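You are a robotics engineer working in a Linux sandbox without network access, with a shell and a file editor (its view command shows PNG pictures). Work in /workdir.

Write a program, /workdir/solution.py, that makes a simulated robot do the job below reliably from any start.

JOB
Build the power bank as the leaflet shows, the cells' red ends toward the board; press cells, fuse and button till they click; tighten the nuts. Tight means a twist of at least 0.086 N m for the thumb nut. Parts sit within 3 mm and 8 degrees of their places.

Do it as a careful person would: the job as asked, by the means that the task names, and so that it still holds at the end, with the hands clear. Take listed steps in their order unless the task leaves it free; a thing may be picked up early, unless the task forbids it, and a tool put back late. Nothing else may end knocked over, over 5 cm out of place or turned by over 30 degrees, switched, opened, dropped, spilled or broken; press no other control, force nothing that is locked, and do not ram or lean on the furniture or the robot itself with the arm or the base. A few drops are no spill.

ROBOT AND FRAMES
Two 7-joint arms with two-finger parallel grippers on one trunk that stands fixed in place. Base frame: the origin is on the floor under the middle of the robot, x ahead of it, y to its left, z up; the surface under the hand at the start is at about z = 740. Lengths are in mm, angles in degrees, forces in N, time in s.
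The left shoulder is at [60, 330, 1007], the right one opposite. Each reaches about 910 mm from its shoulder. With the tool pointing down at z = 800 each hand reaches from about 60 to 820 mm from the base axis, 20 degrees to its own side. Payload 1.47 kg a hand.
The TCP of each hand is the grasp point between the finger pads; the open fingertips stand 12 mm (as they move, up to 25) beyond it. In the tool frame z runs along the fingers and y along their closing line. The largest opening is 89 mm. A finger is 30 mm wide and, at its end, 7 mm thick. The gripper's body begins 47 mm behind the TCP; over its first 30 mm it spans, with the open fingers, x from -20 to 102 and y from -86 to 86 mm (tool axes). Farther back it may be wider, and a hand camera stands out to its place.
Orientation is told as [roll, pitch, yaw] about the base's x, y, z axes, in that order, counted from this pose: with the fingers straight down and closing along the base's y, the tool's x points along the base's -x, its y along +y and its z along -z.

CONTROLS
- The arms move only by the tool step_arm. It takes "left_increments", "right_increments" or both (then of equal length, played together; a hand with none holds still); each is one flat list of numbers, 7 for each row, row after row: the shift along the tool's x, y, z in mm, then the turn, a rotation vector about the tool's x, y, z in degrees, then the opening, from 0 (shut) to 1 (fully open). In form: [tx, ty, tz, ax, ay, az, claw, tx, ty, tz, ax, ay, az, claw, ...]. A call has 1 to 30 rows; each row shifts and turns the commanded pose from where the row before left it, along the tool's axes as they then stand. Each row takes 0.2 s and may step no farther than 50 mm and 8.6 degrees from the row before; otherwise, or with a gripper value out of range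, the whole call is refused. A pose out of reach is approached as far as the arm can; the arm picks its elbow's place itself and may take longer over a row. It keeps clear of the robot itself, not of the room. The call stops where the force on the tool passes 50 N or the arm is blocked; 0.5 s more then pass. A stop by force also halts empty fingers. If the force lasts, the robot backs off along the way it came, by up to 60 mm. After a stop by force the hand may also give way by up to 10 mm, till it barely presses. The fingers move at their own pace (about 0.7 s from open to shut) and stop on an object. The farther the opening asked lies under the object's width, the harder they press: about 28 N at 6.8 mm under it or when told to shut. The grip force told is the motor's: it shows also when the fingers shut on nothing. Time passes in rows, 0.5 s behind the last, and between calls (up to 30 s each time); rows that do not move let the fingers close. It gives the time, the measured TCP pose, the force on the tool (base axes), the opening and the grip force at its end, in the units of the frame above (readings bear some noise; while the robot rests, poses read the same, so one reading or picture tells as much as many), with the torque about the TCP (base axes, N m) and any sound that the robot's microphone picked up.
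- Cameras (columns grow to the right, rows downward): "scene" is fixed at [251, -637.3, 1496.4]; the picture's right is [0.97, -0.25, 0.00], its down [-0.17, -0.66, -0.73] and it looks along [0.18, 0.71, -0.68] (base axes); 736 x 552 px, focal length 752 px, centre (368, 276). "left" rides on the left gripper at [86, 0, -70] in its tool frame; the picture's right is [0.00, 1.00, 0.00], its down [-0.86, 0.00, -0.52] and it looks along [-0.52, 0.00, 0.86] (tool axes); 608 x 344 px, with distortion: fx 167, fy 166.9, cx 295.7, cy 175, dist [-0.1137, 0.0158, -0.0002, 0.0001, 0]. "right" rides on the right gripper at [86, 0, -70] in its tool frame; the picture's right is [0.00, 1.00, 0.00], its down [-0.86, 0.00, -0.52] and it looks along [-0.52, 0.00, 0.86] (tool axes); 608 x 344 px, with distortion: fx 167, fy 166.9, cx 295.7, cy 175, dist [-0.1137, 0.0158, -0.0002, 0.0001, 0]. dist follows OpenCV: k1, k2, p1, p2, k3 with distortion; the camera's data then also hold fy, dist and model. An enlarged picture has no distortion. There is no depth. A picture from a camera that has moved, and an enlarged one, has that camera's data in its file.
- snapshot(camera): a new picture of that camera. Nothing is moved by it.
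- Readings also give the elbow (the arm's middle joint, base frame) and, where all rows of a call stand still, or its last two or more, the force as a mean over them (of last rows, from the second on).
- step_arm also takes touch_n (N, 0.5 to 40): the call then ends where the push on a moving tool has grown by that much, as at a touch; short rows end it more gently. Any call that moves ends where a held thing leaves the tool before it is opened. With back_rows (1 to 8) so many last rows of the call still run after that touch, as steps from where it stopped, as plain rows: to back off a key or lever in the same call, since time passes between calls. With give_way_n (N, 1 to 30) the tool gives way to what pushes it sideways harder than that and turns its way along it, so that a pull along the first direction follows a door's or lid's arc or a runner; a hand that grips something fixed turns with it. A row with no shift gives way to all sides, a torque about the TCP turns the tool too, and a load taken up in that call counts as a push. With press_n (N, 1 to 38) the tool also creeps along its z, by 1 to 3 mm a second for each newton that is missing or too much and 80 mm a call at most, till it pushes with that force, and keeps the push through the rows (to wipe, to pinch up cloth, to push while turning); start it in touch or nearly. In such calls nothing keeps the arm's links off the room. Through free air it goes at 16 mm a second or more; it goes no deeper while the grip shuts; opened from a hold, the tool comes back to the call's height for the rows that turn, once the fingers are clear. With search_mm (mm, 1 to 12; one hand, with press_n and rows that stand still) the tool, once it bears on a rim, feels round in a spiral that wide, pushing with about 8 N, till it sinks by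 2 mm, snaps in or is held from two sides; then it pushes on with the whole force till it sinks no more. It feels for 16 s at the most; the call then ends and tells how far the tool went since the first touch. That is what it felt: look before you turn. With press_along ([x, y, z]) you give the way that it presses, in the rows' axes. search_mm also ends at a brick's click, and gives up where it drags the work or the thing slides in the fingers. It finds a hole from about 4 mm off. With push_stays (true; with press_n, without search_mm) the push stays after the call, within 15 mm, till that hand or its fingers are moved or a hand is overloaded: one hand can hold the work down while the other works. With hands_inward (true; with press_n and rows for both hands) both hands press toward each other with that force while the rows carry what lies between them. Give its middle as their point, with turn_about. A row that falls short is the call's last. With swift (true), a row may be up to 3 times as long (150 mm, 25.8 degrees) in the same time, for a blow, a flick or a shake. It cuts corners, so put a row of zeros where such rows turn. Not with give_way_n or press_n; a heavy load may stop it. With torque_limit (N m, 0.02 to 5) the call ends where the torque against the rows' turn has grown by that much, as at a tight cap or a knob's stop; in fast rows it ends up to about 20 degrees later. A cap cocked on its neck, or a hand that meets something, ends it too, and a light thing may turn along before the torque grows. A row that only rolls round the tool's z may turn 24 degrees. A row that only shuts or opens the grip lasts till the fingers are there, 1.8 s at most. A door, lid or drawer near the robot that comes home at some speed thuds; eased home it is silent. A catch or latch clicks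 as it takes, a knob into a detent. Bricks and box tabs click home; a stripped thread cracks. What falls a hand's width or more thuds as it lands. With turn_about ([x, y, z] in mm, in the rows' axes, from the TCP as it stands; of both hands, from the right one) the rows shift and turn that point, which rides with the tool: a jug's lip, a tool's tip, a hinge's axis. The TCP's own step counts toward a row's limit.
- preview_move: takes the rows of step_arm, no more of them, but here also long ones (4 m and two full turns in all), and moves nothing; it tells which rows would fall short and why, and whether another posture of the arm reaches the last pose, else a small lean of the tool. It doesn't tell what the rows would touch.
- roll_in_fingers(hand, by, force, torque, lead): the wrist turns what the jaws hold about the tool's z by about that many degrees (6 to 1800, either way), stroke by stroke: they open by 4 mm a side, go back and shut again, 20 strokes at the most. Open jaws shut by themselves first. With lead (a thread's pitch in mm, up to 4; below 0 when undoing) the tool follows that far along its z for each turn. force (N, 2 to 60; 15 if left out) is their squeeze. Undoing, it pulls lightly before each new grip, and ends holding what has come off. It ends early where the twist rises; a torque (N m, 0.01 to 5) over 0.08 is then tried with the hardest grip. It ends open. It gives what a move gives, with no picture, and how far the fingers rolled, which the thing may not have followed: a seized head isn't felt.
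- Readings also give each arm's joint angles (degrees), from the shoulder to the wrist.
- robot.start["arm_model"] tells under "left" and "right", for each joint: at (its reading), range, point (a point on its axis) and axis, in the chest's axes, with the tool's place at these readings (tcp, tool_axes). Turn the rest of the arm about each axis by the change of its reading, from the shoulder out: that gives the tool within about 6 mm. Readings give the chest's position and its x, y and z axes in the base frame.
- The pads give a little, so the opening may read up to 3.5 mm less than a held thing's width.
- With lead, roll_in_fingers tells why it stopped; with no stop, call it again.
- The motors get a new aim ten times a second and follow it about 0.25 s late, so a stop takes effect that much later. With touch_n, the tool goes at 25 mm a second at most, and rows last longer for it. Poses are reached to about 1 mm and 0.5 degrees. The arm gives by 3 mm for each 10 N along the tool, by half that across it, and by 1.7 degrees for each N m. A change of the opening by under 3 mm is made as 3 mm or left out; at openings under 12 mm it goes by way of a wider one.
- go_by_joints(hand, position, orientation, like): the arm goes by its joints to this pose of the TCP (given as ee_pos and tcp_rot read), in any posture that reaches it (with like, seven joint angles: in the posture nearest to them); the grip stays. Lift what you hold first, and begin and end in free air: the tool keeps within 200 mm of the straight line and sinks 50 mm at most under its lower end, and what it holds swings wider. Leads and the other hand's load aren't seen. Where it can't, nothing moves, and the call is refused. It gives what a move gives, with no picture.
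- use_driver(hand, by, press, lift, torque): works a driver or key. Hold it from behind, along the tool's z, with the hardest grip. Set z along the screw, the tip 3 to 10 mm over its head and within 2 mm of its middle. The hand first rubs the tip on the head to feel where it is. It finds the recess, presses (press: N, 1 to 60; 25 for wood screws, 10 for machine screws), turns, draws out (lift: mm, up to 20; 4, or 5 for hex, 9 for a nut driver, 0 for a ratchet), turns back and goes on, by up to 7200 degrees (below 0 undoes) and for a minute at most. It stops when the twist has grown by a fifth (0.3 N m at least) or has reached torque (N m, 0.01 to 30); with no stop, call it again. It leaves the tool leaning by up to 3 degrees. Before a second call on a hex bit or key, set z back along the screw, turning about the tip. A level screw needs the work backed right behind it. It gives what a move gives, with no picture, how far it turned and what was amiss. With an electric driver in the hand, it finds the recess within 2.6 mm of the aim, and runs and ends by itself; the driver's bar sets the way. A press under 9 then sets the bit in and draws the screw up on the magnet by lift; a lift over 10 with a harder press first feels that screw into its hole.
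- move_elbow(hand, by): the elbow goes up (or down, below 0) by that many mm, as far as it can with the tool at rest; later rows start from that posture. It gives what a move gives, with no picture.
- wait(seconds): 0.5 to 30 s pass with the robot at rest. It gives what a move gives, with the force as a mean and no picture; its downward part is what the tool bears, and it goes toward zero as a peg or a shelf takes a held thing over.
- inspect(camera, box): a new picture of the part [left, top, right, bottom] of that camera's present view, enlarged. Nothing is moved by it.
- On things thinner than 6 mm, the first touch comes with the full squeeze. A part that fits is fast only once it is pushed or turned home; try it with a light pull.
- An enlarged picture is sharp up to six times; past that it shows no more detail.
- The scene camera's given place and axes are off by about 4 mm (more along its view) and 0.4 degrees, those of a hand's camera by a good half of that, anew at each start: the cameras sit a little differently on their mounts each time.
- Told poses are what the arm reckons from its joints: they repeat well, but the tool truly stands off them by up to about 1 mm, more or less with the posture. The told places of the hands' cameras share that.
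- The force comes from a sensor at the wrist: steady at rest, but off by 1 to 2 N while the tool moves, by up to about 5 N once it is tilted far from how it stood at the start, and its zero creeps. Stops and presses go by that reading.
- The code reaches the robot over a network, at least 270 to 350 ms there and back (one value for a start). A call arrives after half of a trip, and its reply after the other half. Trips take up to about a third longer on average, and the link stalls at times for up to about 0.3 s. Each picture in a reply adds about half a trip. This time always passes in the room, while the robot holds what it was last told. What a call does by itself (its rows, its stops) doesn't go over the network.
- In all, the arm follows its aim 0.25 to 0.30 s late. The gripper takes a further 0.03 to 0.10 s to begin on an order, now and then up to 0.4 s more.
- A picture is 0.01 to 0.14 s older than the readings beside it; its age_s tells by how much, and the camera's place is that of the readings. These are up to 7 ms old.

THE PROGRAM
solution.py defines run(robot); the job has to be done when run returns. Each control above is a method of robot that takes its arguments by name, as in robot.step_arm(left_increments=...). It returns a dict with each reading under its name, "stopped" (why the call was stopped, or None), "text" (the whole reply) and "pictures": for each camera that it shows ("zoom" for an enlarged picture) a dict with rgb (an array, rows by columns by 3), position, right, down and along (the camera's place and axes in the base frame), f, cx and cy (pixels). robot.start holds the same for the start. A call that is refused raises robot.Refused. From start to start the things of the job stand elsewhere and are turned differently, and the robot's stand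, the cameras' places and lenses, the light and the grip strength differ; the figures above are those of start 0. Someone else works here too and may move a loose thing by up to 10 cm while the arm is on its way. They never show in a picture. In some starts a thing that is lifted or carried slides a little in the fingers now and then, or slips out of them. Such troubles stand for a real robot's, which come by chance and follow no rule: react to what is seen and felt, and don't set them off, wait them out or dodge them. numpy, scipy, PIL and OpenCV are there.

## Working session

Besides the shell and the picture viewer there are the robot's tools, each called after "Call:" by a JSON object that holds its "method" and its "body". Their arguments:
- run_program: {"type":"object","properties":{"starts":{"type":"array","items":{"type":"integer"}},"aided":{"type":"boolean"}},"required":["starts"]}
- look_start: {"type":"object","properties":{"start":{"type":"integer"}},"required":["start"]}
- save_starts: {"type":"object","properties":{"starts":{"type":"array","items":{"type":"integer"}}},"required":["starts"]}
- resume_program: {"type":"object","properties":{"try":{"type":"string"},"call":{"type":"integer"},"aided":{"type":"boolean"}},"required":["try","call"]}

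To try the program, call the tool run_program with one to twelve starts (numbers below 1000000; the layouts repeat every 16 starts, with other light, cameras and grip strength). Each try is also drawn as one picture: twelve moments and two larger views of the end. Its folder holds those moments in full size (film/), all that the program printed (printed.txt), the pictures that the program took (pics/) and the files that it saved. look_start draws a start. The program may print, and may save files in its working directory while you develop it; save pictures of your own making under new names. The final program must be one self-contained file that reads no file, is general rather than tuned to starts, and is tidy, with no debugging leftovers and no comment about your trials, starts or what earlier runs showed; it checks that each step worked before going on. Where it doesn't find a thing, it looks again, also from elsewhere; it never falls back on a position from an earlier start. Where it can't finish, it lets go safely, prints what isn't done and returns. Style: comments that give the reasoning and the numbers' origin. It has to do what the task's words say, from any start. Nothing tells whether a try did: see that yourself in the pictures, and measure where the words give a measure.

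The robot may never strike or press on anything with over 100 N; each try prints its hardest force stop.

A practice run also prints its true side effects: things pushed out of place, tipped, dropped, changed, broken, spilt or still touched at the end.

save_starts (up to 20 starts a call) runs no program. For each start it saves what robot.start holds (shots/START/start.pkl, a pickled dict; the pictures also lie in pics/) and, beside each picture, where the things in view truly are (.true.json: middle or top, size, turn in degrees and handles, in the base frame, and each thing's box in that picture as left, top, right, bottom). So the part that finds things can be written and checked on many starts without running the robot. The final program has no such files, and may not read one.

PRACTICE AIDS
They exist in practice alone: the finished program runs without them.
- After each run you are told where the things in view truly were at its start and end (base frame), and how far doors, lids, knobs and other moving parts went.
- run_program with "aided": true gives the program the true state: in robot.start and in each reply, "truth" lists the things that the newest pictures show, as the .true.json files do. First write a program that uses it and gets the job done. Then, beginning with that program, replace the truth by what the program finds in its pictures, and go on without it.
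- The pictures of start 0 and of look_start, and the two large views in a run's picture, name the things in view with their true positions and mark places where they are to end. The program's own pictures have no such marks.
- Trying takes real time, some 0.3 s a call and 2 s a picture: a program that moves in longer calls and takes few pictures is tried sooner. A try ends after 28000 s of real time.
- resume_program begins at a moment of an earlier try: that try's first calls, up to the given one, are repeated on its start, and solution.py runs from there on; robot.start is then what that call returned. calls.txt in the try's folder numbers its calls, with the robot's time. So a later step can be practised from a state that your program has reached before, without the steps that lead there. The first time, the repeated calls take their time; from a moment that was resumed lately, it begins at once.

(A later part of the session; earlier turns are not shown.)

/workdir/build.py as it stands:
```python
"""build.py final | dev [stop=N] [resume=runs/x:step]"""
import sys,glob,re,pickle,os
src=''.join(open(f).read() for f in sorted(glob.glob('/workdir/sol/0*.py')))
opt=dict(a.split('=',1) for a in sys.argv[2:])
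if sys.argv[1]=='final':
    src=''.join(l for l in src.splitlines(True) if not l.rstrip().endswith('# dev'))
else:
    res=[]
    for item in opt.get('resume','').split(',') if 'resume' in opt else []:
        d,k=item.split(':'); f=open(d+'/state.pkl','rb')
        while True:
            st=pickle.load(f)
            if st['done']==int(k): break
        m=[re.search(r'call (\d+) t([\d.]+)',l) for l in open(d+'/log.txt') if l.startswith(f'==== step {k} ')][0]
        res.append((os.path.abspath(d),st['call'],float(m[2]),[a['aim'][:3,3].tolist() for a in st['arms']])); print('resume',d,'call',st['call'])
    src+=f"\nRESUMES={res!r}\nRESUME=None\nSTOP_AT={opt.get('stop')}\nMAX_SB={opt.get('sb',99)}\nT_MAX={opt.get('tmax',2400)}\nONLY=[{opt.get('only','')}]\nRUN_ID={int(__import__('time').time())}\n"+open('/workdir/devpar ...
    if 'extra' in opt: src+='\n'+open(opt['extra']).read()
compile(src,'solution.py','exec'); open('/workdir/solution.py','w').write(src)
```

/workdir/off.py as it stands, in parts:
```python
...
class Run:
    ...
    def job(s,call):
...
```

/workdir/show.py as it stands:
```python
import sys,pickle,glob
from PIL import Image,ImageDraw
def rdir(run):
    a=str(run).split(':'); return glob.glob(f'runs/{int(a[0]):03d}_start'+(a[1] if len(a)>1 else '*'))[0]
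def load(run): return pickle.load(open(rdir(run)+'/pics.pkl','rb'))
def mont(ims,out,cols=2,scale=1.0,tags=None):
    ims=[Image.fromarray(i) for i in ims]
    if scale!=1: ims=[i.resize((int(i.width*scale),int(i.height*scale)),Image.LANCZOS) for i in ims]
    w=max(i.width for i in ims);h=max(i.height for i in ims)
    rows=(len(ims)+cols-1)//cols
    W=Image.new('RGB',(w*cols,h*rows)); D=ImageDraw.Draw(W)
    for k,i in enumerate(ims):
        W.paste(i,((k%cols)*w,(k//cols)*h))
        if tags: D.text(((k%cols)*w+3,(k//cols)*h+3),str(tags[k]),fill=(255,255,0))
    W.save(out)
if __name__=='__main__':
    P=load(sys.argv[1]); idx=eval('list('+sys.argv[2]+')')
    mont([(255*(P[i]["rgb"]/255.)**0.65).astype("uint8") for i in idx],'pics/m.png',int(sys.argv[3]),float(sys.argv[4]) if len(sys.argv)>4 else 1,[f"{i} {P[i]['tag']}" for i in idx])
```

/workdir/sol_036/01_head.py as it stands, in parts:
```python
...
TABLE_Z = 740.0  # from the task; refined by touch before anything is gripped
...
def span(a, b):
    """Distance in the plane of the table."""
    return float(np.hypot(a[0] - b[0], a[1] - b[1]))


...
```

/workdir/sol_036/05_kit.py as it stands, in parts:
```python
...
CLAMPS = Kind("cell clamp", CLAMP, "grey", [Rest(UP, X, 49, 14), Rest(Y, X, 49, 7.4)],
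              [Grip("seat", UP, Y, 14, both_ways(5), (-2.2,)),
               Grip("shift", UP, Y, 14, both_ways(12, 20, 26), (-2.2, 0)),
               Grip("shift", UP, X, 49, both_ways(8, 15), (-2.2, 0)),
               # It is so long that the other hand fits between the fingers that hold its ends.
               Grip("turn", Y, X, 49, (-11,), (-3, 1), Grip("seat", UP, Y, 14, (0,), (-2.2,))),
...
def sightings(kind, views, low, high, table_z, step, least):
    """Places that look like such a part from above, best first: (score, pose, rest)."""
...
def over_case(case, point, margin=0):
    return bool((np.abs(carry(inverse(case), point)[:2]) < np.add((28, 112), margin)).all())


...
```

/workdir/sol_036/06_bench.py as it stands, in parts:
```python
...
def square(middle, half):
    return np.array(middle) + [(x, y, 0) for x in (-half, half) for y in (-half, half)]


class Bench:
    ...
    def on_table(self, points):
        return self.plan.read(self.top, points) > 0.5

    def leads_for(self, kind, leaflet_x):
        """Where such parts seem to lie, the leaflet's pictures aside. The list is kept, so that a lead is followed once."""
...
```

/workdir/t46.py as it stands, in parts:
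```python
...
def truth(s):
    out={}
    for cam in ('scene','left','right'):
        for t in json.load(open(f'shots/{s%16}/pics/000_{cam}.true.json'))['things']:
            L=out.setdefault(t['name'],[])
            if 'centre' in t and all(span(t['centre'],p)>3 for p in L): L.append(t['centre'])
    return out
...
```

```bash
cd /workdir && sed -n 351,701p sol/07_job.py
```

```text
        kind, middle, sole = step.kind, T[:3, 3], finger_soles(0, 0, 1)
        flat = kind.level(T)
        flat[2, 3] += arm.table_z - kind.foot(flat)
        thickness = np.ptp(carry(flat, kind.model.corners)[:, 2])
        if thickness > 12 or over_case(arm.case, middle):
            return False
        edges = kind.model.points[::3]
        body = edges[~relief.buried(carry(raised(T, 1), edges))]  # the rest touches what it leans on or lies under
        ways = sorted((distance * turn(z=heading) @ X for heading in range(0, 360, 15) for distance in (15, 30, 45)),
                      key=lambda way: 5 * hits(body, between(raised(T, 1), at(*way + UP) @ T, 3)) ** 0.5 - relief.room(middle + way))
        ends = [(nudged(flat, np.array([*way, 0, 0, twist])), twist) for way in ways[:5] for twist in both_ways(25, 50)]
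        tools = []
        for yaw, x, y in product(range(0, 360, 15), both_ways(6, 12, 17), both_ways(5, 9)):
            tool = tool_at(*middle, yaw) @ at(x, y)
            under = carry(inverse(tool) @ T, np.vstack([edges, edges / 2]))
            under = under[(np.abs(under[:, :2]) < (13, 5)).all(1)]  # well within the shut tips' 30 by 14 mm
            if len(under) > len(edges) / 5 and self.strain(arm, tool) < np.inf:
                tools.append(tool @ at(z=under[:, 2].min() - fingertip(0)))
        tools = sorted((tool for tool in tools if not hits(sole, [tool])),
                       key=lambda tool: self.strain(arm, tool) + span(tool[:3, 3], middle) / 10)
        for end, twist in sorted(ends, key=lambda e: self.plan(step, e[0], relief, self.arms, arm).cost + abs(e[1]) / 25):
            for tool in tools[:60]:
                last = at(*end[:2, 3], yaw=twist) @ at(*-middle[:2]) @ tool
                path = [tool] + between(tool, last, 4)
                last[2, 3] = arm.table_z + thickness + fingertip(0)  # by then it lies flat
                if self.strain(arm, last) < np.inf and not hits(sole, path + [last]):
                    note("drag", six(T), six(end), tool[:3, 3], tool_yaw(tool))  # dev
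                    self.go(arm, self.hover(arm, tool), 0)
                    arm.feel(raised(tool, -3), 9)
                    arm.press(6)
                    arm.press(6, [arm.aim @ inverse(tool) @ P for P in path])
                    arm.rise()
                    self.hints = [end[:3, 3]]
                    return True
        return False

    def hand_over(self, giver, step, grip):
        """Gives a part a quarter turn: the hands meet at a right angle, each leaning by 45 degrees."""
        kind, taker, side = step.kind, self.other(giver), giver.side
        x = giver.case[0, 3]
        place = np.array([x + (75 if x < 480 else -75), 0, TABLE_Z + 120])  # beside the case, in case it should fall
        part = pose(place, frame((0, side, -1), (0, -side, -1)) @ giver.held.pose[:3, :3])
        giver.travel(part @ inverse(giver.held.pose))
        part = giver.tool @ giver.held.pose
        options = [(taker.strain(part @ S @ hold) + (self.seat_strain(taker, step, hold)[0] if grip.use == "seat" else 0),
                    S, hold) for S in kind.symmetries() for hold, _ in grip.holds()
                   if carry(S, grip.up) @ grip.up > 0.99 and abs(carry(S, grip.across) @ grip.across) > 0.99]
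        _, S, hold = min(options, key=lambda o: o[0])
        part, views = part @ S, []
        for stand_off in (at(-35, 0, -65), at(0, 0, -20)):
            goal = part @ hold @ stand_off
            taker.follow(between(taker.aim, goal, 20) + [goal]) if views else taker.travel(goal, grip.width + 12)
            views.append(taker.eye.look(part[:3, 3] + 25 * np.vstack([np.eye(3), -np.eye(3)]))
                         .behind([(fingers(giver.opening), giver.tool @ at(z=-1))]))
        axes = giver.tool[:3, :3]
        T, _ = search(kind.model, around(part, (3, 3, 3, 0, 0, 0), (0.75,) * 6, axes), views, 0.8)
        fit = refine(kind.model, T, views, (2, 2, 2, 0.7, 3, 0.7), part, axes)
        note("offered", six(inverse(part) @ fit.pose), fit.match, view=views[0], fits=[(kind.model, fit.pose)])  # dev
        note("offered", view=views[1], fits=[(kind.model, fit.pose)])  # dev
        if fit.match < 0.25:
            raise Setback("it was not seen in the other hand")
        goal = fit.pose @ hold
        taker.move(backed(goal, 12))
        if taker.feel(goal, 6) > 2:
            raise Setback("the second hand met something")
        self.close(taker, kind, grip, fit.pose)
        giver.grip(giver.opening + 12)
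        giver.move(backed(giver.aim, 60))
        giver.park()
        return taker

    # ------------------------------------------------------------ seating a part

    def sight(self, arm, step, view):
        """The step's seat as this view shows it. The case has play in its jig, so it is measured each time."""
        seat = arm.case @ step.seat
        if step.kind is NUTS:  # the cover hides the case, but the studs stand out
            stud = pose((*seat[:2, 3], arm.case[2, 3]), arm.tool[:3, :3] @ DOWN)
            T, _ = search(STUD, around(stud, (3, 3, 0, 0, 0, 0), (0.3,) * 6), [view], 0.4)
            fit = refine(STUD, T, [view], (3, 3, 0.1, 0.1, 0.1, 0.1), stud, windows=(0.6, 0.4, 0.3))
            seat[:2, 3] = fit.pose[:2, 3]
            model = STUD  # dev
        elif step.kind in (FUSES, CAPS):  # the board has play on its pegs
            board, view = arm.case @ BOARD_SEAT, view.behind(self.built(arm, BOARD))
            T, _ = search(BOARD, around(board, (2.5, 2.5, 0, 0, 0, 2), (0.5, 0.5, 1, 1, 1, 1)), [view], 0.6)
            fit = refine(BOARD, T, [view], (3, 3, 0.3, 0.1, 0.1, 2), board)
            seat = fit.pose @ inverse(BOARD_SEAT) @ step.seat
            model = BOARD  # dev
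        else:
            fit = find_case(arm.case, view.behind(self.built(arm, CASE)))
            arm.case = fit.pose if fit.match > 0.3 else arm.case
            seat = arm.case @ step.seat
            model = CASE  # dev
        note("sight", six(fit.pose), fit.match, fit.spread[:3], view=view if model is STUD else view.behind(self.built(arm, model)), fits=[(model, fit.pose)])  # dev
        if fit.match < 0.3:
            raise Setback("its seat could not be made out")
        return seat

    def beside_case(self, arm, goal):
        """A place level with goal but over the table, so that what slips on the way there does not fall into the case."""
        here, there = (carry(inverse(arm.case), T[:3, 3]) for T in (arm.aim, goal))
        ways = [at(*(arm.case[:3, 0] * (x - there[0]))) @ goal for x in np.copysign(65, here[0]) * np.array([1, -1])]
        return next((T for T in ways if self.strain(arm, T) < np.inf), goal)

    def look_in(self, arm, step, S):
        """One view shows both the held part and its seat. Gives the tool's pose that brings them together."""
        kind, held = step.kind, arm.held
        seat = arm.case @ step.seat @ S
        goal = arm.above(seat @ inverse(held.pose), CARRY_Z + 12 * (kind is NUTS))
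        if kind is COVERS:  # it would hide the case
            goal = at(*(75 * seat[:2, 1])) @ goal
        elif not over_case(arm.case, arm.aim[:3, 3], 45):
            self.go(arm, self.beside_case(arm, goal))
        self.go(arm, goal)
        points = np.vstack([square(seat[:3, 3], 105 if kind is COVERS else 12 if kind is NUTS else 30),
                            carry(arm.tool @ held.pose, kind.model.corners)])
        view = arm.eye.look(points)
        # Across the pads it lies where they are, and along them where it was gripped; it may have slid down.
        T, axes = view.tool @ held.pose, view.tool[:3, :3]
        slid, _ = search(kind.model, around(T, (0, 0.5, 6, 0, 0, 0), (0.5,) * 6, axes), [view], 0.6)
        fit = refine(kind.model, slid, [view], (0.6 if kind is COVERS else 0.2, 0.3, 2, 0.03, 0.1, 0.03), T, axes)
        note("in hand", six(held.pose), six(inverse(view.tool) @ fit.pose), fit.match, view=view, fits=[(kind.model, fit.pose)])  # dev
        if fit.match < 0.2:
            raise Setback("it has turned in the fingers")
        held.pose = inverse(view.tool) @ fit.pose
        return self.sight(arm, step, view.behind([(kind.model, view.tool @ held.pose)])) @ S @ inverse(held.pose)

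    def put_in(self, arm, step):
        """Lowers the held part into its seat; where it catches, looks again and tries a little aside."""
        kind, arm.clicked = step.kind, False
        hold = inverse(arm.held.pose)
        S = self.seat_strain(arm, step, hold)[1]
        if kind is NUTS:  # with the wrist wound up for a long first stroke
            S = min(kind.symmetries(), key=lambda S: abs(arm.roll(arm.case @ step.seat @ S @ hold) - 120 * arm.side))
        for aside in ((0, 0), (0, 0), (0.7, 0), (-0.7, 0), (0, 0.7), (0, -0.7), (1.4, 0), (-1.4, 0)):
            home = self.look_in(arm, step, S) @ at(*aside)
            end = raised(home, max(-2.0, arm.case[2, 3] + step.lowest_tip + fingertip(arm.opening) - home[2, 3]))
            arm.follow(between(arm.aim, raised(home, arm.left(home) - 4), 20))
            arm.feel(end, kind.slack + 10)
            note("lowered", arm.left(home), (inverse(home) @ arm.tool)[:3, 3])  # dev
            if kind is NUTS and arm.left(home) > kind.slack:  # it stands on the stud's tip
                arm.press(6, search_mm=2)
            if min(arm.left(home), arm.left(end)) > (1.0 if step.lowest_tip else kind.slack):
                continue
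            if kind is FUSES and not self.start_fuse(arm):
                continue
            # The fuse and the cap would topple if they were let go before they are in.
            if kind not in (FUSES, CAPS) or self.click(arm, step) or (kind is FUSES and -5 < arm.left(home) < 2.5):
                return home @ arm.held.pose
        raise Setback("it would not go into its seat")

    @staticmethod
    def start_fuse(arm):
        """Tips the board with the blades, leans with it, and feels whether they enter the slot."""
        arm.press(4)
        tips = arm.aim @ arm.held.pose @ at(z=FUSE.corners[:, 2].min())
        lean = np.append([0, 0, 0], BOARD_TIP * (arm.case @ BOARD_HINGE)[:3, 1])
        arm.press(4, [nudged(tips, lean * t) @ inverse(tips) @ arm.aim for t in np.linspace(0.2, 1, 5)])
        start = arm.tool
        arm.press(14)
        note("fuse sank", -arm.left(start), (inverse(start) @ arm.tool)[:3, 3])  # dev
        if arm.clicked or arm.left(start) < -1.2:  # on the holder's top it sinks by 0.6 mm at most, in the slot by 1.7
            return True
        arm.move(backed(arm.aim, 12))  # a harder push would squeeze it out of the fingers
        return False

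    def click(self, arm, step):
        """Pushes harder and harder till the part clicks, then eases off. Tells whether it did."""
        for force in step.kind.forces:
            if not arm.clicked:
                arm.press(force)
        arm.press(2)
        return arm.clicked

    def over_seat(self, arm, point):
        """The tool at this point, closing across the case, whichever way round is nearer."""
        return min((tool_at(*point, bearing(arm.case[:3, 0]) + yaw) for yaw in (-90, 90)),
                   key=lambda T: arm.strain(T) + abs(wrap(tool_yaw(T) - tool_yaw(arm.aim))) / 90)

    def push(self, arm, step, T):
        """Pushes a part that lies in its seat home with the shut fingertips; if it won't go, a little further along."""
        height = carry(T, step.kind.model.corners)[:, 2].max() + fingertip(0)
        top = self.over_seat(arm, (*(T[:2, 3] - step.inset * arm.case[:2, 0]), height))
        arm.follow(between(arm.aim, raised(arm.aim, max(1.0, 35 - arm.left(top))), 14))
        arm.grip(0)
        for along in (0, 6, -6):
            arm.move(raised(top @ at(x=along), 12 if along else arm.left(top) - 2))
            if arm.feel(raised(top @ at(x=along), -4), 11) > step.kind.slack + 4:
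                break
            if self.click(arm, step):
                return
        raise Setback("it did not click")

    def tighten(self, arm):
        """To a margin over the 0.086 N m asked. The thread is M4, 0.7 mm a turn, so six turns take the nut home."""
        if arm.held:  # till its thread has caught, it falls off as soon as it is let go
            arm.press(4, [arm.aim @ at(yaw=angle) for angle in range(8, 241, 8)])
            arm.grip(arm.opening + 8)
        stud = arm.tool[:2, 3]
        for height in (7.5, 5.5, 5, 5):  # of the fingertips over the cover; they follow the nut down by 2 mm a call
            start = tool_at(*stud, arm.case[2, 3] + COVER_TOP + height + fingertip(16), bearing(arm.wrist(arm.aim)) + 180)
            arm.glide(start)  # the middle of the wrist's range
            arm.move(start)
            reply = self.robot.roll_in_fingers(hand=arm.hand, by=1500, lead=0.7, torque=0.12)
            arm.read(reply)
            arm.aim, arm.asked = arm.tool, arm.opening
            if "torque asked" in (reply["stopped"] or ""):
                return
            if arm.opening < 20:
                arm.grip(25)
        raise Setback("it did not come tight")

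    def check(self, arm, step):
        """Looks whether the part sits where it belongs."""
        kind, seat = step.kind, arm.case @ step.seat
        arm.asked = OPEN if kind is COVERS else arm.asked
        arm.rise()
        arm.travel(arm.above(tool_at(*seat[:3, 3], tool_yaw(arm.aim)), CARRY_Z + 15), OPEN)
        view = arm.eye.look(square(seat[:3, 3], 105 if kind is COVERS else 35))
        if kind not in (COVERS, NUTS):
            seat = self.sight(arm, step, view.behind([(kind.model, seat)]))
        view = view.behind(self.built(arm))
        T, _ = search(kind.model, around(seat, (2, 2, 0, 0, 0, 2), (0.5, 0.5, 1, 1, 1, 1)), [view], 0.6)
        fit = refine(kind.model, T, [view], (2, 2, 0.3, 0.5, 0.5, 2), seat)
        note("check", six(inverse(seat) @ fit.pose), fit.match, colour_share(kind, fit.pose, [view]), view=view, fits=[(kind.model, fit.pose)])  # dev
        if fit.match < 0.25 or span(fit.pose[:3, 3], seat[:3, 3]) > (3.5 if kind is NUTS else 2.5):
            raise Setback("it does not sit right")

    # ------------------------------------------------------------ going through the leaflet

    def seat_under(self, arm, kind, T):
        """The open step, if any, in whose seat a part at T lies: it may have been left there or fallen into it."""
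        for step in STEPS:
            if step.kind.model is kind.model and step not in self.done:
                highest = kind.slack if kind.forces or kind is NUTS else 2
                for off in (inverse(arm.case @ step.seat @ S) @ T for S in kind.symmetries()):
                    if (span(off[:3, 3], (0, 0)) < 3 and -3 < off[2, 3] < highest
                            and np.linalg.norm(rotation_vector(off[:3, :3])) < 7 + 180 / 24 * (kind.axis is not None)):
                        return step
        return None

    def finish_in_place(self, arm, step, T):
        """Makes a part fast that was found in its seat."""
        if step not in self.fast and (step.kind.forces or step.kind is NUTS):
            tool = self.over_seat(arm, T[:3, 3])
            arm.travel(arm.above(tool), 25)
            arm.clicked = False
            if step.kind is NUTS:
                arm.feel(raised(tool, fingertip(25) - 1), 5)
                self.tighten(arm)
            else:
                self.push(arm, step, T)
            self.fast.add(step)

    def advance(self, step):
        """One round of work: the step's part is fitted, or else laid where a better grip on it can be had."""
        kind = step.kind
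        arm, T, views = self.locate(step)
        self.hints = [T[:3, 3]]
        own = self.seat_under(arm, kind, T)
        if own:
            note("found in seat", STEPS.index(own))  # dev
            self.finish_in_place(arm, own, T)
            return self.done.append(own)
        self.fast.discard(step)
        if kind.shown(T) is SLOTTED_PLATE:
            self.slots.append(T[:3, 3])
        relief = self.relief(arm, kind, T, views)
        grasp = self.plan(step, T, relief, self.arms, arm)
        if grasp.blocked and self.drags < 4:
            self.drags += 1
            if self.drag(arm, step, T, relief):
                return
        grasp = self.aim_at(step, grasp, arm, T, views)
        self.take(kind, grasp)
        arm, use = grasp.arm, grasp.grip.use
        if use == "turn":
            arm, use = self.hand_over(arm, step, grasp.grip.then), grasp.grip.then.use
        if use == "shift":
            return self.set_down(arm, step)
        T = self.put_in(arm, step)
        self.hints = [T[:3, 3]]
        if kind is NUTS:
            self.tighten(arm)
        else:
            arm.grip(max(arm.opening + (10 if kind is COVERS else 5.5), 12.5))
        if kind is CELLS:  # the fingers are too thick to reach down beside it
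            self.push(arm, step, T)
        if kind.forces and not arm.clicked:  # a part that was held askew may click as it is let go
            raise Setback("it did not click")
        self.fast.add(step)
        self.check(arm, step)
        self.done.append(step)

    def let_go(self, step):
        """After a setback: hands apart and up, and what they still hold laid down."""
        for arm in self.arms:
            if arm.held and arm.opening < 1:
                arm.held = None
            if arm.aim[2, 2] > -0.8 and not arm.held:
                arm.move(backed(arm.aim, 50))
            arm.rise()
        for arm in self.arms:
            if arm.held:
                self.set_down(arm, step)

    def do(self, step):
        self.hints, self.failed, self.drags, setback = [], [], 0, False
        for _ in range(14):
            try:
                if setback:
                    self.let_go(step)
                    setback = False
                self.advance(step)
                if step in self.done:
                    return
            except Setback as trouble:
                print(f"{step.kind.name}: {trouble}")
                note("SETBACK", trouble); dev_setback()  # dev
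                setback = True
                if isinstance(trouble, Dropped):
                    self.hints = [trouble.place]
        raise Stuck(f"the {step.kind.name} could not be fitted")

    def open_steps(self):
        return [step for step in STEPS if step not in self.done]

    def build(self):
        self.find_kit()
        while self.open_steps():
            checkpoint(self)  # dev
            self.do(self.open_steps()[0])

    def withdraw(self):
        for step in self.open_steps()[:1]:
            self.let_go(step)
        for arm in sorted(self.arms, key=lambda a: a.aim[2, 3]):
            arm.park()


def run(robot):
    robot = Recorder(robot)  # dev
    job = Job(robot)
    restore(job)  # dev
    for work in (job.build, job.withdraw):
        try:
            work()
        except (Stuck, Setback, robot.Refused) as trouble:
            print(f"Stopped: {trouble}.")
    missing = ", ".join(step.kind.name for step in job.open_steps())
    print(f"Not done: {missing}." if missing else "The power bank is built.")
```

```bash
cd /workdir && cat t46.py; cat x36.py; cat off.py | head -60; ls runs | tail -30; df -h /workdir | tail -1
```

```text
from off import *
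def truth(s):
    out={}
    for cam in ('scene','left','right'):
        for t in json.load(open(f'shots/{s%16}/pics/000_{cam}.true.json'))['things']:
            L=out.setdefault(t['name'],[])
            if 'centre' in t and all(span(t['centre'],p)>3 for p in L): L.append(t['centre'])
    return out
KINDS=[PLATES,CELLS,CLAMPS,BOARDS,FUSES,CAPS,COVERS,NUTS]
if __name__=='__main__':
  for name in sys.argv[1:]:
    r=Run(name); job=r.job(r.states[0]['call']); b=job.bench; tr=truth(int(name.split(':')[1]))
    line=name
    for k in KINDS:
        key=[n for n in tr if k.name.split()[-1]==n.split()[-1]]
        P=tr[key[0]] if key else []
        S=[(s,T[:3,3]) for s,T,_ in sightings(k,b.views,b.LOW,b.HIGH,TABLE_Z,2,0.25) if T[0,3]<job.leaflet_x-5 and b.on_table(square(T[:3,3],8)).any()]
        sc=[max([s for s,p in S if span(p,q)<16]+[0]) for q in P]
        false=max([s for s,p in S if all(span(p,q)>30 for q in P)]+[0])
        line+=f" |{k.name.split()[-1][:5]} {min(sc+[9]):.2f}/{false:.2f}"
    print(line,flush=True)
_take = Job.take
def _t(self, kind, grasp):
    _take(self, kind, grasp)
    seen = _D.__dict__.setdefault('dropped', set())
    key = id(self.open_steps()[0])
    if key in seen or kind.model is PLATE: return
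    seen.add(key); arm = grasp.arm
    rng = np.random.default_rng(int(abs(arm.robot.start['left_ee_pos'][1]) * 10) + len(seen))
    if rng.random() < 0.5 or kind is COVERS:
        arm.move(raised(arm.aim, -rng.uniform(0, 25))); arm.grip(min(arm.opening + 14, OPEN)); how = 'lift'
    else:
        goal = self.beside_case(arm, arm.above(pose(carry(arm.case @ self.open_steps()[0].seat, (0, 0, 0)), arm.aim[:3, :3])))
        self.other(arm).park()
        goal = nudged(arm.aim, np.append((goal[:3, 3] - arm.aim[:3, 3]) * rng.uniform(.4, 1), [0, 0, 0]))
        path = between(arm.aim, goal, 22); k = max(0, len(path) - 3)
        poses, rows = [arm.aim] + path, []
        for i, step in enumerate(inverse(a) @ b for a, b in zip(poses, poses[1:])):
            rows += [float(v) for v in (*step[:3, 3], *rotation_vector(step[:3, :3]), 0 if i < k else (arm.opening + 14) / OPEN)]
        arm.read(arm.robot.step_arm(**{arm.hand + '_increments': rows})); arm.aim = arm.tool; how = 'moving'
        arm.grip(min(grasp.grip.width + 14, OPEN))
    place = arm.tool[:3, 3].copy(); _say('INJECTED DROP', kind.name, how, place)
    raise Dropped(place)
Job.take = _t
_do = Job.do
def _d(self, step):
    _D.step_t = _D.t
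    try: _do(self, step)
    except Stuck as e:
        if 'dev: time' in str(e): raise
        print('GAVE UP', step.kind.name, e); _say('GAVE UP', e)
        with suppress(Setback, Stuck): self.let_go(step)
        STEPS.remove(step)
        if step.kind is BOARDS: STEPS[:] = [s for s in STEPS if s.kind is not CAPS]
        if step.kind is COVERS: raise
Job.do = _d
_adv = Job.advance
def _a(self, step):
    if _D.t - _D.step_t > 600: raise Stuck('dev: step too long')
    return _adv(self, step)
Job.advance = _a
"""Offline access to a recorded dev run with the present sol/ code."""
import os; os.environ['OPENBLAS_NUM_THREADS']='1'
import glob,pickle,json,re,sys,time,types
exec(compile(''.join(open(f).read() for f in sorted(glob.glob('/workdir/sol/0*.py'))),'sol','exec'))
from show import rdir,mont
np.set_printoptions(precision=2,suppress=True,linewidth=200)
cv2.setNumThreads(1)
VERBOSE=[False]
def six(T): return np.concatenate([T[:3,3],rotation_vector(T[:3,:3])])
def note(*a,**k):
    if VERBOSE[0]: print('  @',*a)
def _all(path):
    f=open(path,'rb'); out=[]
    while True:
        try: out.append(pickle.load(f))
        except EOFError: return out
class Run:
    def __init__(s,run):
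        s.d=rdir(run); s.R=_all(s.d+'/replies.pkl'); s.states=_all(s.d+'/state.pkl')
        s.log=open(s.d+'/log.txt').read().split('\n')
        s.looks=[(int(m[1]),m[2]) for m in (re.match(r'#(\d+) look (\w+)',l) for l in s.log) if m]
        s.files=dict(zip([n for n,_ in s.looks],sorted(glob.glob(s.d+'/pics/*_zoom.png'),key=lambda f:int(os.path.basename(f).split('_')[0]))[-len(s.looks):]))
        s.hands=dict(s.looks)
        start=dict(s.R[0]); start['pictures']={h:s.states[0]['arms'][i]['lens'] for i,h in enumerate(('right','left'))}
        s.robot=types.SimpleNamespace(start=start)
    def job(s,call):
        st=[x for x in s.states if x['call']<=call][-1] if call>=s.states[0]['call'] else s.states[0]
        job=Job(s.robot)
        for a,d in zip(job.arms,st['arms']):
            for k in ('aim','asked','case','table_z','parked'): setattr(a,k,d[k])
            a.eye.mount,a.eye.correction,a.eye.table_colour=d['mount'],d['correction'],d['table_colour']
        job.done=STEPS[:st['done']]; job.leaflet_x=st['leaflet_x']; job.surveys=st['surveys']
        views=[]
        for png,f,c,told,tool,hand in [x['views'] for x in s.states if x['views'] and x['call']<=st['call']][-1]:
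            p=dict(rgb=cv2.imdecode(png,1),f=f,cx=c[0]+.5,cy=c[1]+.5,position=told[:3,3],right=told[:3,0],down=told[:3,1],along=told[:3,2])
            views.append(View(p,job.arms[hand=='left'].eye,tool,OPEN))
        job.bench=Bench(views)
        return job
    def view(s,job,n):
        f=s.files[n]; p=json.load(open(f[:-3]+'json')); p['rgb']=cv2.imread(f)[...,::-1].copy()
        hand=s.hands[n]; eye=job.arms[hand=='left'].eye
        w=[r[hand+'_gripper_width'] for r in s.R[:n+1-(s.states[0]['call'] if s.R[0]['time']>1 else 0)] if hand+'_gripper_width' in r][-1]
        return View(p,eye,camera_pose(p)@inverse(eye.mount),w)
def draw(view,fits=(),text=''):
    im=(255*(view.rgb/255.)**.65).astype(np.uint8)
    for m,T in fits:
        o=Outline(m,T,view)
        if len(o.points):
            g,w=o.weighed_gaps(0.4)
            for uv,ww in zip(np.round(o.uv).astype(int),w):
                if 0<=uv[1]<im.shape[0] and 0<=uv[0]<im.shape[1]: im[uv[1],uv[0]]=(0,255,0) if ww>.4 else (255,0,255)
    cv2.putText(im,text,(3,14),0,.5,(255,255,0))
    return im
034_start55
034_start56
034_start58
034_start59
034_start61
034_start63
035_start51
035_start57
035_start58
035_start60
035_start62
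035_start64
035_start65
035_start70
035_start71
035_start74
035_start77
035_start79
036_start48
036_start49
036_start50
036_start51
036_start53
036_start54
036_start56
036_start58
036_start59
036_start60
036_start61
036_start63
/dev/vda        252G  6.1G   76G   8% /
```

```bash
cd /workdir && cat > t50.py <<'E'
from t46 import *
for name in sys.argv[1:]:
    try:
        r=Run(name); job=r.job(r.states[0]['call'])
    except Exception as e:
        print(name,'ERR',e); continue
    tr=truth(int(name.split(':')[1])); P=[v for n,v in tr.items() if n.endswith('clamp')][0]
    L=job.bench.leads_for(CLAMPS,job.leaflet_x); case=job.arms[0].case
    L.sort(key=lambda p: over_case(case,p,6))
    print(name,len(P),''.join('T' if min(span(p,q) for q in P)<16 else ('c' if over_case(case,p,6) else '.') for p in L),flush=True)
E
(python3 t50.py 35:51 35:57 35:58 35:60 35:62 35:64 35:65 35:70 35:71 35:74 35:77 35:79 > o1.txt 2>&1 &  python3 t50.py 36:48 36:49 36:50 36:51 36:53 36:54 36:56 36:58 36:59 36:60 36:61 36:63 > o2.txt 2>&1; wait); cat o1.txt o2.txt
```

```text
35:51 2 TT..
35:57 2 TT.....
35:58 2 TT......
35:60 2 TT...
35:62 2 TT....
35:64 2 T.T.
35:65 2 TT...
35:70 2 TT....
35:71 2 TT....
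35:74 2 TT.....
35:77 2 TT..
35:79 2 TT....
36:48 2 T.T.
36:49 2 TT......
36:50 2 TT.....
36:51 2 TT..
36:53 2 TT....
36:54 2 TT.....
36:56 2 TT..c
36:58 2 TT.......
36:59 2 TT.....
36:60 2 TT....
36:61 2 TT.....
36:63 2 TT.....
```

```bash
cd /workdir && cat > t51.py <<'E'
from t46 import *
for name in sys.argv[1:]:
    r=Run(name); job=r.job(r.states[0]['call']); b=job.bench
    tr=truth(int(name.split(':')[1])); P=[v for n,v in tr.items() if n.endswith('clamp')][0]
    print(name,P)
    for s,T,rest in sightings(CLAMPS,b.views,b.LOW,b.HIGH,TABLE_Z,2,0.45):
        if T[0,3]<job.leaflet_x-5 and b.on_table(square(T[:3,3],8)).any(): print('  ',round(s,2),T[:3,3],rest.width,'T' if min(span(T[:3,3],q) for q in P)<16 else '')
E
python3 t51.py 35:64 36:48 36:56
```

```text
35:64 [[468.0, 178.0, 744.0], [498.0, -167.0, 744.0]]
   1.1 [466. 178. 747.] 7.4 T
   1.08 [466.  180.  743.7] 14 T
   0.99 [524.  130.  743.7] 14 
   0.84 [524. 130. 747.] 7.4 
   0.83 [ 498. -166.  747.] 7.4 T
   0.74 [ 498.  -166.   743.7] 14 T
   0.66 [ 340.  -374.   743.7] 14 
36:48 [[468.0, 178.0, 744.0], [498.0, -167.0, 744.0]]
   1.12 [468. 178. 747.] 7.4 T
   1.04 [468.  180.  743.7] 14 T
   0.99 [524.  130.  743.7] 14 
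   0.85 [522. 130. 747.] 7.4 
   0.71 [ 500. -164.  747.] 7.4 T
   0.64 [ 342.  -278.   743.7] 14 
36:56 [[640.0, -138.0, 744.0], [275.0, -171.0, 744.0]]
   1.14 [ 276.  -172.   743.7] 14 T
   1.13 [ 638. -138.  747.] 7.4 T
   1.06 [ 640.  -138.   743.7] 14 T
   1.0 [ 278. -170.  747.] 7.4 T
   0.99 [572.   26.  743.7] 14 
   0.83 [572.  26. 747.] 7.4 
   0.75 [ 364.  -216.   743.7] 14 
   0.63 [ 368. -216.  747.] 7.4 
   0.63 [460.  60. 747.] 7.4 
```

```bash
cd /workdir && python3 build.py final && awk 'length>120{print FILENAME":"FNR": "length": "$0}' sol/0*.py | grep -v '# dev$'; wc solution.py; python3 -m pyflakes solution.py 2>&1 | head; grep -n "note(\|checkpoint\|dev" solution.py
```

```text
sol/04_arm.py:39: 122:         slopes = np.vstack([np.hstack([tool[:3, :3], -np.eye(3, 2)]) for tool, _ in self.pairs] + [0.5 * np.eye(2, 5, 3)])
sol/04_arm.py:52: 121:         uv = [lens["cx"], lens["cy"]] + lens["f"] * flat * (1 + lens["dist"][0] * square + lens["dist"][1] * square ** 2)
sol/04_arm.py:132: 123:                 self.aim = nudged(poses[-1], np.append(miss, rotation_vector(self.tool[:3, :3] @ poses[-1][:3, :3].T)) / 2)
sol/04_arm.py:152: 124:         self.follow(path or [self.aim] * 2, press_n=force, press_along=(self.aim[:3, :3].T @ unit(way)).tolist(), **options)
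sol/05_kit.py:92: 122:                 [seat, Grip("turn", Y, X, 49, (-11,), (-0.8,), seat), Grip("shift", Y, X, 49, both_ways(10, 20), (-0.8,)),
sol/05_kit.py:119: 122:               Grip("shift", Y, X, 19, both_ways(8, 14), (-1.8,)), Grip("shift", Y, X, 19, both_ways(8, 14), (0,), cost=2),
sol/05_kit.py:135: 124:              Grip("shift", X, Y, 15.8, both_ways(8, 14), (-4.5, -2)), Grip("shift", X, UP, 11, both_ways(8, 14), (-4.5, 0)),
sol/05_kit.py:137: 124:              Grip("shift", -UP, Y, 15.8, both_ways(6), (-4, -1))], 24, 5.2, axis=UP)  # its thread starts 4 mm over its seat
sol/05_kit.py:192: 127:     for yaw in [0] if rest.round else range(0, 360, 180 if rest.length > 1.6 * rest.width else 90 if rest.length > 20 else 30):
sol/05_kit.py:208: 122:     leaning, _ = search(model, around(leaning, (2, 2, 3, *np.sign(tilts) * 3), (1, 1, 1, 3, 3, 3), T[:3, :3]), views, 0.8)
sol/05_kit.py:229: 122:              for score, T, rest in sightings(kind, [view], point[:2] - reach, point[:2] + reach, table_z, step, 0.35)[:6]]
sol/06_bench.py:26: 122:         pattern = [Patch("grey", 1, 216, 50), Patch("grey", -1, 224, 56, border=8), Patch("wood", 0.5, 224, 56, border=6)]
sol/06_bench.py:38: 124:         """Where such parts seem to lie, the leaflet's pictures aside. The list is kept, so that a lead is followed once."""
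sol/06_bench.py:40: 122:             found, least = [], 0.25 if kind.tint == "green" else 0.45  # under glare, dark green looks much like the table
sol/06_bench.py:43: 130:                 if point[0] < leaflet_x - 5 and self.on_table(square(point, 8)).any() and all(span(point, p) > 15 for p in found):
sol/06_bench.py:53: 127:     HEIGHTS = {"table": 0, "wood": 7.2, "black": 8, "brass": 12, "orange": 12, "red": 20, "blue": 20, "clear": 20, "green": 28}
sol/06_bench.py:60: 123:         places = np.stack(np.meshgrid(*(np.arange(n) + low for n, low in zip(heights.shape, plan.low)), indexing="ij"), -1)
sol/06_bench.py:70: 123:         solids = [carry(P, np.vstack([s.corners(s.bottom), s.corners(s.top)])) for model, P in built for s in model.solids]
sol/06_bench.py:75: 121:         self.distances = cv2.distanceTransform(((heights < 1) & bench.on_table(places)).astype(np.uint8), cv2.DIST_L2, 3)
sol/07_job.py:4: 125: HAND = np.array([(x, side * y, z) for x, y, z in ((108, 28, -47), (20, 86, -47), (-20, 86, -47), (15, 22, 25), (-15, 22, 25))
sol/07_job.py:120: 125:         """Two views: one from straight above, for the room round a part, and one from aside, for depth and free of glare."""
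sol/07_job.py:128: 123:                 options.append((cost + self.strain(arm, T @ aside) + 0.2 * ((rank - self.surveys + 1) % 3), arm, T, aside))
sol/07_job.py:148: 130:             around_it = built[:1] if kind is FUSES and self.seat_under(arm, kind, fit.pose) else built  # its holder is solid here
sol/07_job.py:192: 132:             parts = [P for P, up in zip(parts, upward) if up > max(0.75, max(upward) - 1e-3 - (1 - max(upward)) * (grip.up[2] > 0))]
sol/07_job.py:324: 121:         used = sum(np.linalg.norm(places - place, axis=1) < 50 for place in self.laid[-3:])  # the map doesn't show those
sol/07_job.py:330: 130:             options += [(merit[i], pose((*places[i, :2], flat[2, 3]), turn(z=yaw) @ flat[:3, :3])) for i in merit.argsort()[-12:]]
sol/07_job.py:331: 121:         places = [T for _, T in sorted(options, key=lambda o: -o[0]) if self.strain(arm, T @ inverse(arm.held.pose)) < 1]
sol/07_job.py:334: 125:         T = next((T for T in places if any(g.grip.use != "shift" and g.cost < 1.5 for g in self.grasps(step, T, self.arms))),
sol/07_job.py:360: 133:                       key=lambda way: 5 * hits(body, between(raised(T, 1), at(*way + UP) @ T, 3)) ** 0.5 - relief.room(middle + way))
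sol/07_job.py:371: 122:         for end, twist in sorted(ends, key=lambda e: self.plan(step, e[0], relief, self.arms, arm).cost + abs(e[1]) / 25):
sol/07_job.py:395: 122:         options = [(taker.strain(part @ S @ hold) + (self.seat_strain(taker, step, hold)[0] if grip.use == "seat" else 0),
sol/07_job.py:450: 122:         """A place level with goal but over the table, so that what slips on the way there does not fall into the case."""
sol/07_job.py:551: 122:             start = tool_at(*stud, arm.case[2, 3] + COVER_TOP + height + fingertip(16), bearing(arm.wrist(arm.aim)) + 180)
  1955  13568 103296 solution.py
python3.13: No module named pyflakes
```

```bash
cd /workdir && cat ver.sh; ls runs/035_start57 runs/035_start57/pics | head -30; head -30 runs/035_start57/calls.txt | cut -c1-200; cat devpart.py | head -70
```

```text
#!/bin/bash
# ver.sh run : clicks and nut torques per start
for d in runs/$1_start*; do echo "== $d"; awk '/^==== step/{s=$3} /heard/{match($0,/heard[^|]*/); h=substr($0,RSTART+7,28); if (s>=3&&s<=6||s==10||s==11) printf "%s:%s ", s, (h~/snap|click/?"C":"?" h)} /roll_in_fingers/{ if ($0~/torque asked/) printf "%s:T ", s; else printf "%s:x ", s}' $d/log.txt; echo; done
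runs/035_start57:
calls.txt
d001.jpg
d002.jpg
d003.jpg
d004.jpg
d005.jpg
d006.jpg
d007.jpg
d008.jpg
d009.jpg
d010.jpg
d011.jpg
d012.jpg
d013.jpg
d014.jpg
d015.jpg
d016.jpg
d017.jpg
d018.jpg
d019.jpg
d020.jpg
d021.jpg
d022.jpg
d023.jpg
d024.jpg
d025.jpg
d026.jpg
d027.jpg
d028.jpg
1 3.4 s step_arm
2 7.0 s step_arm
3 7.4 s inspect
4 8.0 s inspect
5 8.5 s inspect
6 9.1 s inspect
7 9.9 s inspect
8 10.5 s inspect
9 11.1 s inspect
10 11.7 s inspect
11 18.1 s step_arm
12 21.3 s step_arm
13 21.6 s inspect
14 25.1 s step_arm
15 25.4 s inspect
16 29.0 s step_arm
17 29.3 s inspect
18 32.8 s step_arm
19 33.2 s inspect
20 51.5 s step_arm
21 54.8 s step_arm
22 56.0 s step_arm
23 62.4 s step_arm
24 66.6 s step_arm
25 67.0 s inspect
26 70.2 s step_arm
27 70.6 s inspect
28 74.1 s step_arm
29 74.4 s inspect
30 77.9 s step_arm


# ================================================================ DEV ONLY
import pickle as _pk, os as _os, time as _time, types as _ty
_D = _ty.SimpleNamespace(log=None, n=0, k=0, t=0, calls=[], cpu=_time.process_time())
np.set_printoptions(precision=2, suppress=True, linewidth=200)
def six(T): return np.concatenate([T[:3, 3], rotation_vector(T[:3, :3])])
def _say(*a):
    if _D.log is None: _D.log = open('log.txt', 'w')
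    print(*[round(float(x), 2) if isinstance(x, (float, np.floating)) else x for x in a], file=_D.log, flush=True)
def note(*a, view=None, fits=(), relief=None):
    tag = ''
    if relief is not None and relief[1].cost > 1.5:
        R, g = relief; _D.k += 1; tag = f'[d{_D.k:03d}]'
        a_ = (255 * (sample(R.plan.views[0].rgb, R.plan.pixels[0]) / 255.) ** .65).astype(np.uint8)
        b_ = cv2.applyColorMap(np.clip((R.heights - R.plan.z) * 6, 0, 255).astype(np.uint8), cv2.COLORMAP_VIRIDIS)[..., ::-1].copy()
        for p in carry(g.tool, finger_soles(g.grip.width, g.opening, 0)):
            r, c = np.round(p[:2] - R.plan.low).astype(int)
            if 0 <= r < len(b_) and 0 <= c < len(b_):
                if R.heights[r, c] > max(p[2], R.plan.z + 1): b_[r, c] = (255, 0, 0)
                elif p[2] < R.plan.z + 25 and p[2] < g.tool[2, 3] - 18: b_[r, c] = (255, 255, 255)
        im = cv2.resize(np.hstack([a_[::-1, ::-1], b_[::-1, ::-1]]), (608, 304), interpolation=cv2.INTER_NEAREST)
        cv2.putText(im, f'{_D.k} {a[0]} #{_D.n}', (3, 14), 0, .5, (255, 255, 0)); cv2.imwrite(f'd{_D.k:03d}.jpg', im[..., ::-1])
    if view is not None:
        _D.k += 1; tag = f'[d{_D.k:03d}]'
        im = (255 * (view.rgb / 255.) ** .65).astype(np.uint8)
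        for m, T in fits:
            o = Outline(m, T, view)
            if len(o.points):
                g, w = o.weighed_gaps(0.4)
                for uv, ww in zip(np.round(o.uv).astype(int), w):
                    if 0 <= uv[1] < im.shape[0] and 0 <= uv[0] < im.shape[1]: im[uv[1], uv[0]] = (0, 255, 0) if ww > .4 else (255, 0, 255)
        cv2.putText(im, f'{_D.k} {a[0]} #{_D.n}', (3, 14), 0, .5, (255, 255, 0))
        cv2.imwrite(f'd{_D.k:03d}.jpg', im[..., ::-1], [cv2.IMWRITE_JPEG_QUALITY, 93, cv2.IMWRITE_JPEG_SAMPLING_FACTOR, cv2.IMWRITE_JPEG_SAMPLING_FACTOR_444])
    _say('  @', *a, tag)
class Recorder:
    def __init__(s, robot):
        s._r, s.start, s.Refused = robot, robot.start, robot.Refused
        global RESUME
        if robot.start['time'] > 1:
            RESUME = min(RESUMES, key=lambda r: np.abs(np.array(r[3]) - [robot.start['right_ee_pos'], robot.start['left_ee_pos']]).sum() + abs(r[2] - robot.start['time']) / 10)
            _prepare(); _D.t = robot.start['time']
        _D.n = RESUME[1] if RESUME else 0
        s._f = open('replies.pkl', 'wb'); s._dump(robot.start)
    def _dump(s, r):
        r = dict(r); r['pictures'] = {k: {a: (b if a != 'rgb' else b.shape) for a, b in p.items()} for k, p in r.get('pictures', {}).items()}
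        _pk.dump(r, s._f); s._f.flush()
    def __getattr__(s, name):
        def call(**kw):
            r = getattr(s._r, name)(**kw); _D.n += 1; s._dump(r); _D.t = r.get('time', _D.t); _D.last = r
            if _D.t > T_MAX and not getattr(_D, 'over', 0): _D.over = 1; raise Stuck('dev: time')
            if name == 'inspect': _say(f'#{_D.n} look {kw["camera"]}'); return r
            h = kw.get('hand') or ('left' if 'left_increments' in kw else 'right')
            extra = [l for l in r['text'].split('\n') if not l.startswith(('left_', 'right_', 'time', 'chest', 'stops so'))]
            extra = ' | '.join(extra).replace("the force on the tool changed by as much as was asked; the commanded pose now lies on the row's line, as far along as the tool got", 'TOUCH')
            opts = {k: v for k, v in kw.items() if not k.endswith('increments') and k != 'hand'}
            j = r[h + '_joint angles']
            _say(f'#{_D.n} t{_D.t} {h[0]} {name if name != "step_arm" else len(kw[h + "_increments"]) // 7}', opts or '', r[h + '_ee_pos'], r[h + '_tcp_rot'], 'F', r[h + '_force'], 'w', r[h + '_gripper_width'], f'J3 {j[2]:.0f} J7 {j[6]:.0f}', extra[:400])
            return r
        return call
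def checkpoint(job):
    _say(f'==== step {len(job.done)} {STEPS[len(job.done)].kind.name} call {_D.n} t{_D.t} cpu {_time.process_time() - _D.cpu:.0f}')
    st = dict(done=len(job.done), surveys=job.surveys, leaflet_x=job.leaflet_x, call=_D.n, leads=job.bench.leads, arms=[
        dict(aim=a.aim, asked=a.asked, case=a.case, table_z=a.table_z, parked=a.parked, mount=a.eye.mount, pairs=a.eye.pairs, offset=a.offset, correction=a.eye.correction,
             table_colour=a.eye.table_colour, lens=a.eye.lens if not job.done else None) for a in job.arms],
        views=[(cv2.imencode('.png', v.rgb.astype(np.uint8))[1], v.f, v.centre, v.told, v.tool, v.eye.arm.hand) for v in job.bench.views] if getattr(_D, 'bench', None) is not job.bench else None)
    if not hasattr(_D, 'bench'):
        for d, a in zip(st['arms'], job.arms): d['lens'] = a.eye.lens
    _D.bench = job.bench
    with open('state.pkl', 'ab') as f: _pk.dump(st, f)
```

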